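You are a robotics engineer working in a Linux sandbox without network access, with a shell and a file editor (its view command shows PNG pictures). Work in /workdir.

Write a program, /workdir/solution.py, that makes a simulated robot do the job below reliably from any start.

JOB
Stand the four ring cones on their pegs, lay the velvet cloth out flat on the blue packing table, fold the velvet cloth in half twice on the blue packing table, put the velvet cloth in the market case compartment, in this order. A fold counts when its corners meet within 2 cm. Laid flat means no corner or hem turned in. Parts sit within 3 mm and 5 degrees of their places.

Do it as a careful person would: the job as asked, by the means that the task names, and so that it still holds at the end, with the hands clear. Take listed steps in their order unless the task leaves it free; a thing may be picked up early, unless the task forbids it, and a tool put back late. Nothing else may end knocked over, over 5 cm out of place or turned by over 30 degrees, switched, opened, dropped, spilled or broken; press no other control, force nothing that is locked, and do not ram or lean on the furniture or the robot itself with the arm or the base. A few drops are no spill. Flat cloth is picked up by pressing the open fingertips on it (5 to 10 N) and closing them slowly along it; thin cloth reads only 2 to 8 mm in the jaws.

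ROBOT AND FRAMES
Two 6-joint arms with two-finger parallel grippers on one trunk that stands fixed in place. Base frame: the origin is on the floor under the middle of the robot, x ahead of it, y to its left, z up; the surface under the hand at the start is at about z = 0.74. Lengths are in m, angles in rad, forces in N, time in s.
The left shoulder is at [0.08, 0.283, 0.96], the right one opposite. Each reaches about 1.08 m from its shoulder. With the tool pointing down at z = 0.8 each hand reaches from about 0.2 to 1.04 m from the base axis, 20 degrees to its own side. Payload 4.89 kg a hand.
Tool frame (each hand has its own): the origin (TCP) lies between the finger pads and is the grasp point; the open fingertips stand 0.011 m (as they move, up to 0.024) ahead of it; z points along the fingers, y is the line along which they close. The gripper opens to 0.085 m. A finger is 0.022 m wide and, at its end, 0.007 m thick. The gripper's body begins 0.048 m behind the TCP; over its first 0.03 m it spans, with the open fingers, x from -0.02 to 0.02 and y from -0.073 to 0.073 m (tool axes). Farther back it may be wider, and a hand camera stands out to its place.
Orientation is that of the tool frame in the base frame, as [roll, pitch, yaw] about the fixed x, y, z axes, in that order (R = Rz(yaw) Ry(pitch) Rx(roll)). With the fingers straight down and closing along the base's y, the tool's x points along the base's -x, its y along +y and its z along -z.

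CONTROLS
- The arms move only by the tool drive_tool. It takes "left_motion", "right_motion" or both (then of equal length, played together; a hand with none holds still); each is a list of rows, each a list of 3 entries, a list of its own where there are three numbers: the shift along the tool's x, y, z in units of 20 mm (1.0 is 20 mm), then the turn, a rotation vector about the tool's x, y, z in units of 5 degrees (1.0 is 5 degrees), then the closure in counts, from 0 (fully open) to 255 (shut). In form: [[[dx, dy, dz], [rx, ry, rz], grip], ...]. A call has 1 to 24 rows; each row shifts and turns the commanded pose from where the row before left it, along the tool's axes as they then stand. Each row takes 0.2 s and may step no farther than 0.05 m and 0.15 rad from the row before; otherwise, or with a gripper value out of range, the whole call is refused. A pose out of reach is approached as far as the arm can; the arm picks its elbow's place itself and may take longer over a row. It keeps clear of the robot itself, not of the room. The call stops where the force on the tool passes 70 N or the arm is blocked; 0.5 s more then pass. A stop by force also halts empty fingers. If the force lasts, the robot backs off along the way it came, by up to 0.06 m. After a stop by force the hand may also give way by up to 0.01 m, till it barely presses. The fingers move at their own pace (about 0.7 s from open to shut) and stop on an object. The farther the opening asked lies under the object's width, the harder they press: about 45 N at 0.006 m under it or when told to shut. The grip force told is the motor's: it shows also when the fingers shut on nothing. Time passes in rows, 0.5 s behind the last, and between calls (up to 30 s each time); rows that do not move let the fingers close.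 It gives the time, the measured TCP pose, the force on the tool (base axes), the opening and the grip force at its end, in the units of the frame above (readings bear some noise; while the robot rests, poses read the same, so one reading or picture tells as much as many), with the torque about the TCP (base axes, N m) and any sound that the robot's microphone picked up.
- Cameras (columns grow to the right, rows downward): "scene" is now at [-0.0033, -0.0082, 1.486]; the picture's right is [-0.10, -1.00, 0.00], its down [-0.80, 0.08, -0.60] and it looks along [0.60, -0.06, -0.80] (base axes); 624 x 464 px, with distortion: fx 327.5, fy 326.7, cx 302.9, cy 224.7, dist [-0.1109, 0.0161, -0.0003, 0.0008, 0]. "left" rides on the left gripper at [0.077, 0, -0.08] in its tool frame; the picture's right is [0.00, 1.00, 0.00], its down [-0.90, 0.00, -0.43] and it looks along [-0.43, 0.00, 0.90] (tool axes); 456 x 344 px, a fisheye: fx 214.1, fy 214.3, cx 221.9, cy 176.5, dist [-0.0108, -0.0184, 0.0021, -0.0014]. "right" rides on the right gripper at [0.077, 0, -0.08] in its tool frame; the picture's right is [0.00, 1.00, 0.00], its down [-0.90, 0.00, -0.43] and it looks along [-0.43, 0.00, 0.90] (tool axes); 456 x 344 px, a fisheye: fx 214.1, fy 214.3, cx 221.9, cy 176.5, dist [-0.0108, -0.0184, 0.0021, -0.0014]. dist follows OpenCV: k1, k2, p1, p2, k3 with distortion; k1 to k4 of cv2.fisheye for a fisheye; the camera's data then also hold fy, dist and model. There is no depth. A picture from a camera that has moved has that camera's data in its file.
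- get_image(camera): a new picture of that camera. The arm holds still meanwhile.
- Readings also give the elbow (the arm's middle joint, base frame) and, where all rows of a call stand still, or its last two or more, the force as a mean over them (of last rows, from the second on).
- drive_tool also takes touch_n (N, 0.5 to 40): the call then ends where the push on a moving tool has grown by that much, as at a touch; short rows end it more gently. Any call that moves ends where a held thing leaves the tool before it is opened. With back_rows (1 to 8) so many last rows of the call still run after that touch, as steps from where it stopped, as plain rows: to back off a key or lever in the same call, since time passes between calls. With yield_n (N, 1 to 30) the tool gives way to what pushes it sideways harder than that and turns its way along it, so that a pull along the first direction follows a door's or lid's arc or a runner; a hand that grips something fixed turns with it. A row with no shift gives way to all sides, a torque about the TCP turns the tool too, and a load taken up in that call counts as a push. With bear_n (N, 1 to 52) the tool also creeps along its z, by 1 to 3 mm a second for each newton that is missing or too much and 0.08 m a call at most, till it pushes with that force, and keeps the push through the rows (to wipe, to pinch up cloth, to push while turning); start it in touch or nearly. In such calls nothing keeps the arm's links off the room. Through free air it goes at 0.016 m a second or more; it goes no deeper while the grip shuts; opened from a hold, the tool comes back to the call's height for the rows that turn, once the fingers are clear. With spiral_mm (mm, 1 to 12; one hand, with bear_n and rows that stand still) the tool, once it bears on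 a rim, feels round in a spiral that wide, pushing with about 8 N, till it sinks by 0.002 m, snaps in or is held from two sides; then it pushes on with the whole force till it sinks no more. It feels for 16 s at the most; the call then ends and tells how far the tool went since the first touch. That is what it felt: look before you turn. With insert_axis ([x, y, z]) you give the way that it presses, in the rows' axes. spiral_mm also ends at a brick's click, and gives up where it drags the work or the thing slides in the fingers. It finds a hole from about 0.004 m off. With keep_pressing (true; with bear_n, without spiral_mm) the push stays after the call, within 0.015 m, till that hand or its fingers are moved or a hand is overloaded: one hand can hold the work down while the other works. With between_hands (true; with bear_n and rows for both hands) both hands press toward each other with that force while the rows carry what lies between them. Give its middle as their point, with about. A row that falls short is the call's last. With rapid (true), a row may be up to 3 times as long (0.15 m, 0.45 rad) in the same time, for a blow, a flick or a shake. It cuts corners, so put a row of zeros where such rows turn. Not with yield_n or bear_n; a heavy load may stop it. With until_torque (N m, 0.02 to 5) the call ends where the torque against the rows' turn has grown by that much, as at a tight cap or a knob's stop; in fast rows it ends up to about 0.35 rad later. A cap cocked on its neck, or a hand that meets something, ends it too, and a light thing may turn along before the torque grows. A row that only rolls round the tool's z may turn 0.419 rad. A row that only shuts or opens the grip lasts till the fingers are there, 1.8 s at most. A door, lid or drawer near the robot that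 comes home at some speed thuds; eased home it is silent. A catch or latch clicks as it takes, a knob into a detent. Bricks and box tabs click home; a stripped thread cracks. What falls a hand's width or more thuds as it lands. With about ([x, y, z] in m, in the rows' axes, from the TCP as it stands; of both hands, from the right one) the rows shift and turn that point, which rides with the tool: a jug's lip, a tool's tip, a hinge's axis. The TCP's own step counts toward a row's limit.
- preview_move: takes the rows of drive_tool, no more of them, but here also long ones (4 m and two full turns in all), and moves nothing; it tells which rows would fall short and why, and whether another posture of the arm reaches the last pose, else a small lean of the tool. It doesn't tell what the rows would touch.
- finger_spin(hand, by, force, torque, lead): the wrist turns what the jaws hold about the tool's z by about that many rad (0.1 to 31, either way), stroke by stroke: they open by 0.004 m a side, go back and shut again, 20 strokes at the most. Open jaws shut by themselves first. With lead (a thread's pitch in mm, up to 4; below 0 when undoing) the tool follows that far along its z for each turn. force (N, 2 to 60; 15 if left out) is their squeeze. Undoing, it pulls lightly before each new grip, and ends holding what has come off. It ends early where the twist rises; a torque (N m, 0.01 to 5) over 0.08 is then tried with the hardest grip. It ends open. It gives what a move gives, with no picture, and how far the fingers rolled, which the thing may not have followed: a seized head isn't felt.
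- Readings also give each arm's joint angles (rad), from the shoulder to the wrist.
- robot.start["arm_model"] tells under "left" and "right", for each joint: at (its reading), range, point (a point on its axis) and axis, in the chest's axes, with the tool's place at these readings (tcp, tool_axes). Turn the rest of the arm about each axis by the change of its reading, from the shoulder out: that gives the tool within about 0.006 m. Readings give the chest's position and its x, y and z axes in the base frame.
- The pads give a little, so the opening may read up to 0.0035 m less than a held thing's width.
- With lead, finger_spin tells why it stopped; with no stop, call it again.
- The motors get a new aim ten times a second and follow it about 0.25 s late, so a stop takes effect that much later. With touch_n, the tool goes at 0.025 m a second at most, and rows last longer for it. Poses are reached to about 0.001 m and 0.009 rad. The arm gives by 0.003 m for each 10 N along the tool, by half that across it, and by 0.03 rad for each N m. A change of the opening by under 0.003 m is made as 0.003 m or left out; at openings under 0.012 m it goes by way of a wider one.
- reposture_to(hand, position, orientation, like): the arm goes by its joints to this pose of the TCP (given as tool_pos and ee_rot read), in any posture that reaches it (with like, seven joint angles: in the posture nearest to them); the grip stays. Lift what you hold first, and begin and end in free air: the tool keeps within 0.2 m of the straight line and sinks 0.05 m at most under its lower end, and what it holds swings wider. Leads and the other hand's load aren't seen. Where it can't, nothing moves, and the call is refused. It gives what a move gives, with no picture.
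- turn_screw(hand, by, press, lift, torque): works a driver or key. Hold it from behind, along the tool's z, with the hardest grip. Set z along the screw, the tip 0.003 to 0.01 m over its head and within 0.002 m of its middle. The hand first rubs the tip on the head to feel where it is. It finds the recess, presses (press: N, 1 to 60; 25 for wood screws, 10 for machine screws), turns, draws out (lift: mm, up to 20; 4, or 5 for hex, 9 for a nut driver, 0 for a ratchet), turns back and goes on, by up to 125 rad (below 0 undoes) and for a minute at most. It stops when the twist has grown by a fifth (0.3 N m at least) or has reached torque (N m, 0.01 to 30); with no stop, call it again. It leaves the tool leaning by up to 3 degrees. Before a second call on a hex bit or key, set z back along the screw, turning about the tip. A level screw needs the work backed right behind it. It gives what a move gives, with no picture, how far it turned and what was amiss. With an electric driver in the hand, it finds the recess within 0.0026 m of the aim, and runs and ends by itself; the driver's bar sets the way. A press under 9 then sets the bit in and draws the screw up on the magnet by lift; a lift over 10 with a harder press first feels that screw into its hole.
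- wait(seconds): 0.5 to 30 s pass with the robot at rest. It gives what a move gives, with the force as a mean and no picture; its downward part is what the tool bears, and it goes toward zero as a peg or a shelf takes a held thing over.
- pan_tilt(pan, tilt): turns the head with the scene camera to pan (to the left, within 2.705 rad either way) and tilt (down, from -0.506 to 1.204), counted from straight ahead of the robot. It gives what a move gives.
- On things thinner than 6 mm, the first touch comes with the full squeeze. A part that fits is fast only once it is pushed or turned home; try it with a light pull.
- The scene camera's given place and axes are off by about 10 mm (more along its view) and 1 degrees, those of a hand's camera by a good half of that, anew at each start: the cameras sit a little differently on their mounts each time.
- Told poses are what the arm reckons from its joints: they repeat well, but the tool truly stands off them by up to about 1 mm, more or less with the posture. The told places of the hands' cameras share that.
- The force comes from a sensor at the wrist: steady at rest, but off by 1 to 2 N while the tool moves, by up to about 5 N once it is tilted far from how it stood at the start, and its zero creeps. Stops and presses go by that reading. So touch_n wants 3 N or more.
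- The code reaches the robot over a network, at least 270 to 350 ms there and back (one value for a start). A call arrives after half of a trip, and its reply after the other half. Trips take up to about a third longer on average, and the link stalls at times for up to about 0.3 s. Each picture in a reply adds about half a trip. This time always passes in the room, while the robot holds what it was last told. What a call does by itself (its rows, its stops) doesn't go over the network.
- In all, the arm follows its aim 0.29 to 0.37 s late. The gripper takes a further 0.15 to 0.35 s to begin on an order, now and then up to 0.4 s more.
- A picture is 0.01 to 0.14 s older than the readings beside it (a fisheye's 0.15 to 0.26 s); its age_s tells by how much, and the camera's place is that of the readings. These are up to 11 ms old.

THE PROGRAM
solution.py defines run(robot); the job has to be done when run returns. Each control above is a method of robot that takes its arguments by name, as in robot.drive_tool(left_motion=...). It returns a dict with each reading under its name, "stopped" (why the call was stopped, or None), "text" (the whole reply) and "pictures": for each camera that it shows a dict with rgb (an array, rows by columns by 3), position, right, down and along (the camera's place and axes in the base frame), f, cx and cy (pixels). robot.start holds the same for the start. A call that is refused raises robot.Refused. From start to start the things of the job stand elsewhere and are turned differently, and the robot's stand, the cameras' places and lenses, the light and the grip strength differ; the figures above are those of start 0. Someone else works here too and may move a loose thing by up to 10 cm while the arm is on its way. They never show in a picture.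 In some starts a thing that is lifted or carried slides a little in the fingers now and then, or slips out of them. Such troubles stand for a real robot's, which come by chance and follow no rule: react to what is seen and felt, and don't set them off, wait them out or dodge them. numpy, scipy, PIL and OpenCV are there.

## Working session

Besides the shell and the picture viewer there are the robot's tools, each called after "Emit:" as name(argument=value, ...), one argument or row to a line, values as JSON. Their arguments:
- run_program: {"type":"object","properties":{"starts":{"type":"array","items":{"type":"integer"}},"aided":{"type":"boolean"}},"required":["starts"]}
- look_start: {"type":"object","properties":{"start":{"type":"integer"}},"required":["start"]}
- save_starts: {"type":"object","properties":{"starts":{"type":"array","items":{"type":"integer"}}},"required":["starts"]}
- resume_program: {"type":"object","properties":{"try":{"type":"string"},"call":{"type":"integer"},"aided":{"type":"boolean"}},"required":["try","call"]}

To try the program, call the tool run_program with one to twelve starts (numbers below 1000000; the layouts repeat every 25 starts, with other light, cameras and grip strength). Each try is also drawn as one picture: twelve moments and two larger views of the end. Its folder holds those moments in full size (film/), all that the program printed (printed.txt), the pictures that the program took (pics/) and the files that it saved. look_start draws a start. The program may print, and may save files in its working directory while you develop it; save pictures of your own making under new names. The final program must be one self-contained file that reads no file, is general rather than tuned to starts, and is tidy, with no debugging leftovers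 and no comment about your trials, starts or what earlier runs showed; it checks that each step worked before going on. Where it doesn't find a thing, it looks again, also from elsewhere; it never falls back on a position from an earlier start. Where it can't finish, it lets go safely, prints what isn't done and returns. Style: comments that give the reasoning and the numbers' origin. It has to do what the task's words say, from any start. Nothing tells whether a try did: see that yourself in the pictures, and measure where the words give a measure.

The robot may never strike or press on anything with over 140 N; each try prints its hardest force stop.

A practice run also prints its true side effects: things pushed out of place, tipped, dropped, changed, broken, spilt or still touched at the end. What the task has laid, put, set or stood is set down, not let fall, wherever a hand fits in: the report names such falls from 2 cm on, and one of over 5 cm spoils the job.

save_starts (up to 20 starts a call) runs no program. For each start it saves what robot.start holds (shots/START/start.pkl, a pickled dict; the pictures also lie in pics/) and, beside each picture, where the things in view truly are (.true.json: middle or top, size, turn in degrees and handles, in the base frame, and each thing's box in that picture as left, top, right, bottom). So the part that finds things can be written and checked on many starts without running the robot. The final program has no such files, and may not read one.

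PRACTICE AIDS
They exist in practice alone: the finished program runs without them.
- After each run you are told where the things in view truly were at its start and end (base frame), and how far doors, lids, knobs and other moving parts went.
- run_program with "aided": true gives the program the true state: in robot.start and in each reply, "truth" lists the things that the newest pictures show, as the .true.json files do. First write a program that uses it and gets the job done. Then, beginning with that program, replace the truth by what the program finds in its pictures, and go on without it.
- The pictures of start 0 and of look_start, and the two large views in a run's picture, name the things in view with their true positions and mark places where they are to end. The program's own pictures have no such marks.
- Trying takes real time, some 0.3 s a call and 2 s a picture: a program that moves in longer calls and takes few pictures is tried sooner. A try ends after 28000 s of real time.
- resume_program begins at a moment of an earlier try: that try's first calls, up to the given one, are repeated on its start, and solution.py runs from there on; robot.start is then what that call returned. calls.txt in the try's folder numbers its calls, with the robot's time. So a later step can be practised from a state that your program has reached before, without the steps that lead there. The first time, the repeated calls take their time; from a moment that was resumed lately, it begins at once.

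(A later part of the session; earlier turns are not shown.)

Emit:
run_program(
  starts=[136,137,138,139,140,141,142,143,144,145,146,147],
)

```text
start 136: the program ran to its end; ended at 763 s after 317 calls; force stops 0; side effects: none; picture: runs/077_start136/film.png
truly, at the start (base frame, m): market case middle [0.651, 0.178, 0.756], turned -135.0 degrees; ring cone middle [0.86, 0.099, 0.786], turned 150.0 degrees; ring cone middle [0.828, 0.043, 0.786], turned 150.0 degrees; ring cone middle [0.796, -0.012, 0.786], turned 150.0 degrees; ring cone middle [0.763, -0.067, 0.786], turned 150.0 degrees; velvet cloth middle [0.949, 0.301, 0.755], its own corners [[0.97, 0.364, 0.741], [0.883, 0.323, 0.741], [0.879, 0.163, 0.741], [1.029, 0.34, 0.741]], 35% lying open; blue packing table top [0.902, 0.23, 0.74], turned 135.0 degrees; market case compartment top [0.624, 0.151, 0.746], turned -135.0 degrees; grey cone board middle [0.812, 0.016, 0.743], turned -120.0 degrees
truly, at the end (base frame, m): market case middle [0.651, 0.18, 0.756], turned -134.0 degrees; ring cone middle [0.665, 0.305, 0.786], turned 180.0 degrees; ring cone middle [0.702, 0.268, 0.786], turned 130.0 degrees; ring cone middle [0.738, 0.232, 0.786], turned 130.0 degrees; ring cone middle [0.775, 0.195, 0.786], turned 150.0 degrees; velvet cloth middle [0.62, 0.156, 0.753], its own corners [[0.53, 0.161, 0.761], [0.527, 0.174, 0.747], [0.523, 0.169, 0.747], [0.528, 0.17, 0.751]], 25% lying open; blue packing table top [0.902, 0.23, 0.74], turned 135.0 degrees; market case compartment top [0.624, 0.152, 0.746], turned -134.0 degrees; grey cone board middle [0.812, 0.016, 0.743], turned -120.0 degrees
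cloth, trying again: a hand has no cloth, or too much of it
The cones are on their pegs, and the cloth lies folded twice in the compartment.

start 137: the program ran to its end; ended at 669 s after 277 calls; force stops 0; side effects: none; picture: runs/077_start137/film.png
truly, at the start (base frame, m): market case middle [0.628, 0.128, 0.756], turned -134.0 degrees; ring cone middle [0.841, 0.082, 0.786], turned 159.0 degrees; ring cone middle [0.818, 0.023, 0.786], turned 159.0 degrees; ring cone middle [0.796, -0.037, 0.786], turned 159.0 degrees; ring cone middle [0.773, -0.097, 0.786], turned 159.0 degrees; velvet cloth middle [0.949, 0.301, 0.755], its own corners [[0.97, 0.364, 0.741], [0.883, 0.323, 0.741], [0.879, 0.163, 0.741], [1.029, 0.34, 0.741]], 35% lying open; blue packing table top [0.902, 0.23, 0.74], turned 135.0 degrees; market case compartment top [0.602, 0.1, 0.746], turned -134.0 degrees; grey cone board middle [0.807, -0.007, 0.743], turned -111.0 degrees
truly, at the end (base frame, m): market case middle [0.629, 0.137, 0.756], turned -132.0 degrees; ring cone middle [0.635, 0.263, 0.786], turned -179.0 degrees; ring cone middle [0.675, 0.228, 0.786], turned 131.0 degrees; ring cone middle [0.713, 0.194, 0.786], turned 129.0 degrees; ring cone middle [0.752, 0.159, 0.786], turned 170.0 degrees; velvet cloth middle [0.602, 0.11, 0.752], its own corners [[0.508, 0.115, 0.766], [0.503, 0.118, 0.747], [0.501, 0.116, 0.748], [0.508, 0.116, 0.75]], 25% lying open; blue packing table top [0.902, 0.23, 0.74], turned 135.0 degrees; market case compartment top [0.603, 0.108, 0.746], turned -132.0 degrees; grey cone board middle [0.807, -0.007, 0.743], turned -111.0 degrees
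The cones are on their pegs, and the cloth lies folded twice in the compartment.

start 138: the program ran to its end; ended at 746 s after 296 calls; force stops 0; side effects: none; picture: runs/077_start138/film.png
truly, at the start (base frame, m): market case middle [0.635, 0.139, 0.756], turned -129.0 degrees; ring cone middle [0.876, 0.061, 0.786], turned 123.0 degrees; ring cone middle [0.822, 0.026, 0.786], turned 123.0 degrees; ring cone middle [0.768, -0.009, 0.786], turned 123.0 degrees; ring cone middle [0.715, -0.044, 0.786], turned 123.0 degrees; velvet cloth middle [0.949, 0.301, 0.755], its own corners [[0.97, 0.364, 0.741], [0.883, 0.323, 0.741], [0.879, 0.163, 0.741], [1.029, 0.34, 0.741]], 35% lying open; blue packing table top [0.902, 0.23, 0.74], turned 135.0 degrees; market case compartment top [0.61, 0.109, 0.746], turned -129.0 degrees; grey cone board middle [0.795, 0.008, 0.743], turned -147.0 degrees
truly, at the end (base frame, m): market case middle [0.628, 0.141, 0.756], turned -127.0 degrees; ring cone middle [0.626, 0.266, 0.786], turned -96.0 degrees; ring cone middle [0.667, 0.235, 0.786], turned 134.0 degrees; ring cone middle [0.708, 0.203, 0.786], turned 134.0 degrees; ring cone middle [0.749, 0.172, 0.786], turned 134.0 degrees; velvet cloth middle [0.6, 0.109, 0.753], its own corners [[0.504, 0.108, 0.756], [0.505, 0.117, 0.747], [0.503, 0.115, 0.748], [0.505, 0.11, 0.75]], 24% lying open; blue packing table top [0.902, 0.23, 0.74], turned 135.0 degrees; market case compartment top [0.604, 0.11, 0.746], turned -127.0 degrees; grey cone board middle [0.796, 0.008, 0.743], turned -147.0 degrees
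The cones are on their pegs, and the cloth lies folded twice in the compartment.

start 139: the program ran to its end; ended at 703 s after 287 calls; force stops 0; side effects: none; picture: runs/077_start139/film.png
truly, at the start (base frame, m): market case middle [0.647, 0.14, 0.756], turned -130.0 degrees; ring cone middle [0.842, 0.095, 0.786], turned 144.0 degrees; ring cone middle [0.804, 0.043, 0.786], turned 144.0 degrees; ring cone middle [0.766, -0.008, 0.786], turned 144.0 degrees; ring cone middle [0.728, -0.06, 0.786], turned 144.0 degrees; velvet cloth middle [0.949, 0.301, 0.755], its own corners [[0.97, 0.364, 0.741], [0.883, 0.323, 0.741], [0.879, 0.163, 0.741], [1.029, 0.34, 0.741]], 35% lying open; blue packing table top [0.902, 0.23, 0.74], turned 135.0 degrees; market case compartment top [0.622, 0.11, 0.746], turned -130.0 degrees; grey cone board middle [0.785, 0.018, 0.743], turned -126.0 degrees
truly, at the end (base frame, m): market case middle [0.644, 0.145, 0.756], turned -129.0 degrees; ring cone middle [0.644, 0.271, 0.786], turned -175.0 degrees; ring cone middle [0.685, 0.238, 0.786], turned 145.0 degrees; ring cone middle [0.725, 0.205, 0.786], turned 144.0 degrees; ring cone middle [0.766, 0.173, 0.786], turned 154.0 degrees; velvet cloth middle [0.618, 0.116, 0.752], its own corners [[0.524, 0.117, 0.765], [0.518, 0.119, 0.747], [0.517, 0.118, 0.749], [0.522, 0.117, 0.751]], 25% lying open; blue packing table top [0.902, 0.23, 0.74], turned 135.0 degrees; market case compartment top [0.619, 0.115, 0.746], turned -129.0 degrees; grey cone board middle [0.785, 0.019, 0.743], turned -127.0 degrees
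The cones are on their pegs, and the cloth lies folded twice in the compartment.

start 140: the program ran to its end; ended at 661 s after 283 calls; force stops 0; side effects: none; picture: runs/077_start140/film.png
truly, at the start (base frame, m): market case middle [0.617, 0.128, 0.756], turned -138.0 degrees; ring cone middle [0.822, 0.076, 0.786], turned 161.0 degrees; ring cone middle [0.801, 0.016, 0.786], turned 161.0 degrees; ring cone middle [0.78, -0.045, 0.786], turned 161.0 degrees; ring cone middle [0.759, -0.105, 0.786], turned 161.0 degrees; velvet cloth middle [0.949, 0.301, 0.755], its own corners [[0.97, 0.364, 0.741], [0.883, 0.323, 0.741], [0.879, 0.163, 0.741], [1.029, 0.34, 0.741]], 35% lying open; blue packing table top [0.902, 0.23, 0.74], turned 135.0 degrees; market case compartment top [0.588, 0.102, 0.746], turned -138.0 degrees; grey cone board middle [0.791, -0.015, 0.743], turned -109.0 degrees
truly, at the end (base frame, m): market case middle [0.611, 0.13, 0.756], turned -137.0 degrees; ring cone middle [0.63, 0.254, 0.786], turned 172.0 degrees; ring cone middle [0.666, 0.216, 0.786], turned 132.0 degrees; ring cone middle [0.701, 0.178, 0.786], turned 131.0 degrees; ring cone middle [0.736, 0.14, 0.786], turned 160.0 degrees; velvet cloth middle [0.581, 0.103, 0.752], its own corners [[0.486, 0.122, 0.755], [0.485, 0.121, 0.747], [0.481, 0.121, 0.748], [0.488, 0.123, 0.752]], 25% lying open; blue packing table top [0.902, 0.23, 0.74], turned 135.0 degrees; market case compartment top [0.583, 0.104, 0.746], turned -137.0 degrees; grey cone board middle [0.797, -0.021, 0.743], turned -109.0 degrees
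The cones are on their pegs, and the cloth lies folded twice in the compartment.

start 141: the program ran to its end; ended at 645 s after 274 calls; force stops 0; side effects: none; picture: runs/077_start141/film.png
truly, at the start (base frame, m): market case middle [0.638, 0.148, 0.756], turned -136.0 degrees; ring cone middle [0.89, 0.094, 0.786], turned 133.0 degrees; ring cone middle [0.843, 0.051, 0.786], turned 133.0 degrees; ring cone middle [0.796, 0.007, 0.786], turned 133.0 degrees; ring cone middle [0.749, -0.036, 0.786], turned 133.0 degrees; velvet cloth middle [0.949, 0.301, 0.755], its own corners [[0.97, 0.364, 0.741], [0.883, 0.323, 0.741], [0.879, 0.163, 0.741], [1.029, 0.34, 0.741]], 35% lying open; blue packing table top [0.902, 0.23, 0.74], turned 135.0 degrees; market case compartment top [0.61, 0.121, 0.746], turned -136.0 degrees; grey cone board middle [0.82, 0.029, 0.743], turned -137.0 degrees
truly, at the end (base frame, m): market case middle [0.637, 0.154, 0.756], turned -134.0 degrees; ring cone middle [0.65, 0.279, 0.786], turned 174.0 degrees; ring cone middle [0.687, 0.242, 0.786], turned 134.0 degrees; ring cone middle [0.725, 0.206, 0.786], turned 134.0 degrees; ring cone middle [0.761, 0.17, 0.786], turned 134.0 degrees; velvet cloth middle [0.606, 0.13, 0.751], its own corners [[0.51, 0.139, 0.756], [0.507, 0.141, 0.747], [0.505, 0.141, 0.75], [0.512, 0.14, 0.752]], 26% lying open; blue packing table top [0.902, 0.23, 0.74], turned 135.0 degrees; market case compartment top [0.61, 0.126, 0.746], turned -134.0 degrees; grey cone board middle [0.82, 0.029, 0.743], turned -137.0 degrees
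The cones are on their pegs, and the cloth lies folded twice in the compartment.

start 142: the program ran to its end; ended at 746 s after 309 calls; force stops 0; side effects: none; picture: runs/077_start142/film.png
truly, at the start (base frame, m): market case middle [0.627, 0.116, 0.756], turned -134.0 degrees; ring cone middle [0.833, 0.08, 0.786], turned 132.0 degrees; ring cone middle [0.785, 0.037, 0.786], turned 132.0 degrees; ring cone middle [0.737, -0.006, 0.786], turned 132.0 degrees; ring cone middle [0.689, -0.048, 0.786], turned 132.0 degrees; velvet cloth middle [0.949, 0.301, 0.755], its own corners [[0.97, 0.364, 0.741], [0.883, 0.323, 0.741], [0.879, 0.163, 0.741], [1.029, 0.34, 0.741]], 35% lying open; blue packing table top [0.902, 0.23, 0.74], turned 135.0 degrees; market case compartment top [0.6, 0.088, 0.746], turned -134.0 degrees; grey cone board middle [0.761, 0.016, 0.743], turned -138.0 degrees
truly, at the end (base frame, m): market case middle [0.622, 0.128, 0.756], turned -131.0 degrees; ring cone middle [0.628, 0.253, 0.786], turned -174.0 degrees; ring cone middle [0.666, 0.219, 0.786], turned -134.0 degrees; ring cone middle [0.706, 0.185, 0.786], turned -116.0 degrees; ring cone middle [0.745, 0.151, 0.786], turned 145.0 degrees; velvet cloth middle [0.599, 0.101, 0.751], its own corners [[0.504, 0.102, 0.758], [0.497, 0.104, 0.747], [0.496, 0.103, 0.749], [0.506, 0.101, 0.756]], 27% lying open; blue packing table top [0.902, 0.23, 0.74], turned 135.0 degrees; market case compartment top [0.597, 0.098, 0.746], turned -131.0 degrees; grey cone board middle [0.762, 0.016, 0.743], turned -138.0 degrees
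cones, trying again: something slipped from the fingers
The cones are on their pegs, and the cloth lies folded twice in the compartment.

start 143: the program ran to its end; ended at 756 s after 297 calls; force stops 0; side effects: none; picture: runs/077_start143/film.png
truly, at the start (base frame, m): market case middle [0.634, 0.156, 0.756], turned -136.0 degrees; ring cone middle [0.892, 0.071, 0.786], turned 136.0 degrees; ring cone middle [0.848, 0.024, 0.786], turned 136.0 degrees; ring cone middle [0.804, -0.022, 0.786], turned 136.0 degrees; ring cone middle [0.76, -0.068, 0.786], turned 136.0 degrees; velvet cloth middle [0.949, 0.301, 0.755], its own corners [[0.97, 0.364, 0.741], [0.883, 0.323, 0.741], [0.879, 0.163, 0.741], [1.029, 0.34, 0.741]], 35% lying open; blue packing table top [0.902, 0.23, 0.74], turned 135.0 degrees; market case compartment top [0.606, 0.129, 0.746], turned -136.0 degrees; grey cone board middle [0.826, 0.001, 0.743], turned -134.0 degrees
truly, at the end (base frame, m): market case middle [0.631, 0.169, 0.756], turned -134.0 degrees; ring cone middle [0.642, 0.294, 0.786], turned 167.0 degrees; ring cone middle [0.68, 0.258, 0.786], turned 137.0 degrees; ring cone middle [0.717, 0.222, 0.786], turned -126.0 degrees; ring cone middle [0.755, 0.187, 0.786], turned 137.0 degrees; velvet cloth middle [0.602, 0.141, 0.752], its own corners [[0.508, 0.149, 0.756], [0.504, 0.155, 0.747], [0.502, 0.153, 0.751], [0.509, 0.151, 0.752]], 25% lying open; blue packing table top [0.902, 0.23, 0.74], turned 135.0 degrees; market case compartment top [0.604, 0.141, 0.746], turned -134.0 degrees; grey cone board middle [0.826, 0.001, 0.743], turned -134.0 degrees
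The cones are on their pegs, and the cloth lies folded twice in the compartment.

start 144: the program ran to its end; ended at 744 s after 301 calls; force stops 0; side effects: none; picture: runs/077_start144/film.png
truly, at the start (base frame, m): market case middle [0.603, 0.124, 0.756], turned -134.0 degrees; ring cone middle [0.882, 0.034, 0.786], turned 110.0 degrees; ring cone middle [0.822, 0.012, 0.786], turned 110.0 degrees; ring cone middle [0.762, -0.011, 0.786], turned 110.0 degrees; ring cone middle [0.702, -0.033, 0.786], turned 110.0 degrees; velvet cloth middle [0.949, 0.301, 0.755], its own corners [[0.97, 0.364, 0.741], [0.883, 0.323, 0.741], [0.879, 0.163, 0.741], [1.029, 0.34, 0.741]], 35% lying open; blue packing table top [0.902, 0.23, 0.74], turned 135.0 degrees; market case compartment top [0.576, 0.096, 0.746], turned -134.0 degrees; grey cone board middle [0.792, 0.001, 0.743], turned -160.0 degrees
truly, at the end (base frame, m): market case middle [0.602, 0.126, 0.756], turned -134.0 degrees; ring cone middle [0.615, 0.25, 0.786], turned -120.0 degrees; ring cone middle [0.652, 0.214, 0.786], turned -159.0 degrees; ring cone middle [0.69, 0.178, 0.786], turned -159.0 degrees; ring cone middle [0.727, 0.142, 0.786], turned 110.0 degrees; velvet cloth middle [0.574, 0.099, 0.752], its own corners [[0.479, 0.109, 0.757], [0.476, 0.111, 0.747], [0.473, 0.11, 0.75], [0.483, 0.11, 0.752]], 25% lying open; blue packing table top [0.902, 0.23, 0.74], turned 135.0 degrees; market case compartment top [0.575, 0.098, 0.746], turned -134.0 degrees; grey cone board middle [0.793, 0.002, 0.743], turned -160.0 degrees
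The cones are on their pegs, and the cloth lies folded twice in the compartment.

start 145: the program ran to its end; ended at 623 s after 274 calls; force stops 0; side effects: none; picture: runs/077_start145/film.png
truly, at the start (base frame, m): market case middle [0.608, 0.112, 0.756], turned -135.0 degrees; ring cone middle [0.876, 0.095, 0.786], turned 160.0 degrees; ring cone middle [0.854, 0.035, 0.786], turned 160.0 degrees; ring cone middle [0.832, -0.025, 0.786], turned 160.0 degrees; ring cone middle [0.81, -0.085, 0.786], turned 160.0 degrees; velvet cloth middle [0.949, 0.301, 0.755], its own corners [[0.97, 0.364, 0.741], [0.883, 0.323, 0.741], [0.879, 0.163, 0.741], [1.029, 0.34, 0.741]], 35% lying open; blue packing table top [0.902, 0.23, 0.74], turned 135.0 degrees; market case compartment top [0.58, 0.084, 0.746], turned -135.0 degrees; grey cone board middle [0.843, 0.005, 0.743], turned -110.0 degrees
truly, at the end (base frame, m): market case middle [0.606, 0.117, 0.756], turned -133.0 degrees; ring cone middle [0.615, 0.242, 0.786], turned 172.0 degrees; ring cone middle [0.653, 0.207, 0.786], turned 131.0 degrees; ring cone middle [0.692, 0.171, 0.786], turned 131.0 degrees; ring cone middle [0.73, 0.136, 0.786], turned 170.0 degrees; velvet cloth middle [0.578, 0.09, 0.752], its own corners [[0.483, 0.094, 0.754], [0.48, 0.099, 0.747], [0.477, 0.099, 0.75], [0.483, 0.097, 0.751]], 25% lying open; blue packing table top [0.902, 0.23, 0.74], turned 135.0 degrees; market case compartment top [0.58, 0.088, 0.746], turned -133.0 degrees; grey cone board middle [0.843, 0.005, 0.743], turned -110.0 degrees
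The cones are on their pegs, and the cloth lies folded twice in the compartment.

start 146: the program ran to its end; ended at 683 s after 283 calls; force stops 0; side effects: none; picture: runs/077_start146/film.png
truly, at the start (base frame, m): market case middle [0.664, 0.152, 0.756], turned -135.0 degrees; ring cone middle [0.881, 0.067, 0.786], turned 159.0 degrees; ring cone middle [0.858, 0.007, 0.786], turned 159.0 degrees; ring cone middle [0.835, -0.053, 0.786], turned 159.0 degrees; ring cone middle [0.812, -0.113, 0.786], turned 159.0 degrees; velvet cloth middle [0.949, 0.301, 0.755], its own corners [[0.97, 0.364, 0.741], [0.883, 0.323, 0.741], [0.879, 0.163, 0.741], [1.029, 0.34, 0.741]], 35% lying open; blue packing table top [0.902, 0.23, 0.74], turned 135.0 degrees; market case compartment top [0.636, 0.125, 0.746], turned -135.0 degrees; grey cone board middle [0.846, -0.023, 0.743], turned -111.0 degrees
truly, at the end (base frame, m): market case middle [0.668, 0.156, 0.756], turned -135.0 degrees; ring cone middle [0.682, 0.281, 0.786], turned 170.0 degrees; ring cone middle [0.719, 0.244, 0.786], turned 129.0 degrees; ring cone middle [0.756, 0.207, 0.786], turned 129.0 degrees; ring cone middle [0.792, 0.17, 0.786], turned -71.0 degrees; velvet cloth middle [0.637, 0.13, 0.752], its own corners [[0.542, 0.143, 0.758], [0.541, 0.145, 0.747], [0.538, 0.144, 0.748], [0.544, 0.145, 0.75]], 25% lying open; blue packing table top [0.902, 0.23, 0.74], turned 135.0 degrees; market case compartment top [0.64, 0.128, 0.746], turned -135.0 degrees
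The cones are on their pegs, and the cloth lies folded twice in the compartment.

start 147: the program ran to its end; ended at 1904 s after 753 calls; force stops 0; side effects: none; picture: runs/077_start147/film.png
truly, at the start (base frame, m): market case middle [0.617, 0.123, 0.756], turned -133.0 degrees; ring cone middle [0.825, 0.072, 0.786], turned 154.0 degrees; ring cone middle [0.797, 0.015, 0.786], turned 154.0 degrees; ring cone middle [0.769, -0.043, 0.786], turned 154.0 degrees; ring cone middle [0.741, -0.1, 0.786], turned 154.0 degrees; velvet cloth middle [0.949, 0.301, 0.755], its own corners [[0.97, 0.364, 0.741], [0.883, 0.323, 0.741], [0.879, 0.163, 0.741], [1.029, 0.34, 0.741]], 35% lying open; blue packing table top [0.902, 0.23, 0.74], turned 135.0 degrees; market case compartment top [0.59, 0.094, 0.746], turned -133.0 degrees; grey cone board middle [0.783, -0.014, 0.743], turned -116.0 degrees
truly, at the end (base frame, m): market case middle [0.911, 0.424, 0.756], turned -132.0 degrees; velvet cloth middle [0.504, 0.02, 0.742], its own corners [[0.3, 0.009, 0.741], [0.497, 0.218, 0.741], [0.707, 0.03, 0.741], [0.509, -0.17, 0.749]], 97% lying open; blue packing table top [0.902, 0.23, 0.74], turned 135.0 degrees; market case compartment top [0.885, 0.395, 0.746], turned -132.0 degrees; grey cone board middle [0.783, -0.014, 0.743], turned -116.0 degrees
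cloth, trying again: a hand has no cloth, or too much of it
cloth, trying again: a hand has no cloth, or too much of it
cloth, trying again: a hand has no cloth, or too much of it
Stopped, because the cloth didn't come to lie as it should. Not done or not confirmed: cloth laid flat; cloth folded twice; cloth in the compartment
```

```bash
cd /workdir; cmp solution.py dev/final_077.py && echo same; ls runs/077_start147; cat runs/077_start147/printed.txt | head -60; cat dev/t27.py
```

```text
same
calls.txt
film
film.png
pics
printed.txt
solution.py
cloth, trying again: a hand has no cloth, or too much of it
cloth, trying again: a hand has no cloth, or too much of it
cloth, trying again: a hand has no cloth, or too much of it
Stopped, because the cloth didn't come to lie as it should. Not done or not confirmed: cloth laid flat; cloth folded twice; cloth in the compartment
import sys,glob,json,os,cv2,numpy as np
d,a,b=sys.argv[1],int(sys.argv[2]),int(sys.argv[3]); cols=int(sys.argv[4]) if len(sys.argv)>4 else 4
W=1824//cols if cols>4 else 456; H=W*344//456
ims=[]
for f in sorted(glob.glob('runs/'+d+'/pics/*.png')):
    n=int(os.path.basename(f).split('_')[0])
    if a<=n<=b:
        im=cv2.imread(f); im=cv2.resize(im,(W,H),interpolation=cv2.INTER_AREA); cv2.putText(im,os.path.basename(f)[:3],(2,14),0,0.5,(0,255,255),1); ims.append(im)
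while len(ims)%cols: ims.append(ims[0]*0)
cv2.imwrite('view/a.png',np.vstack([np.hstack(ims[i:i+cols]) for i in range(0,len(ims),cols)]))
```

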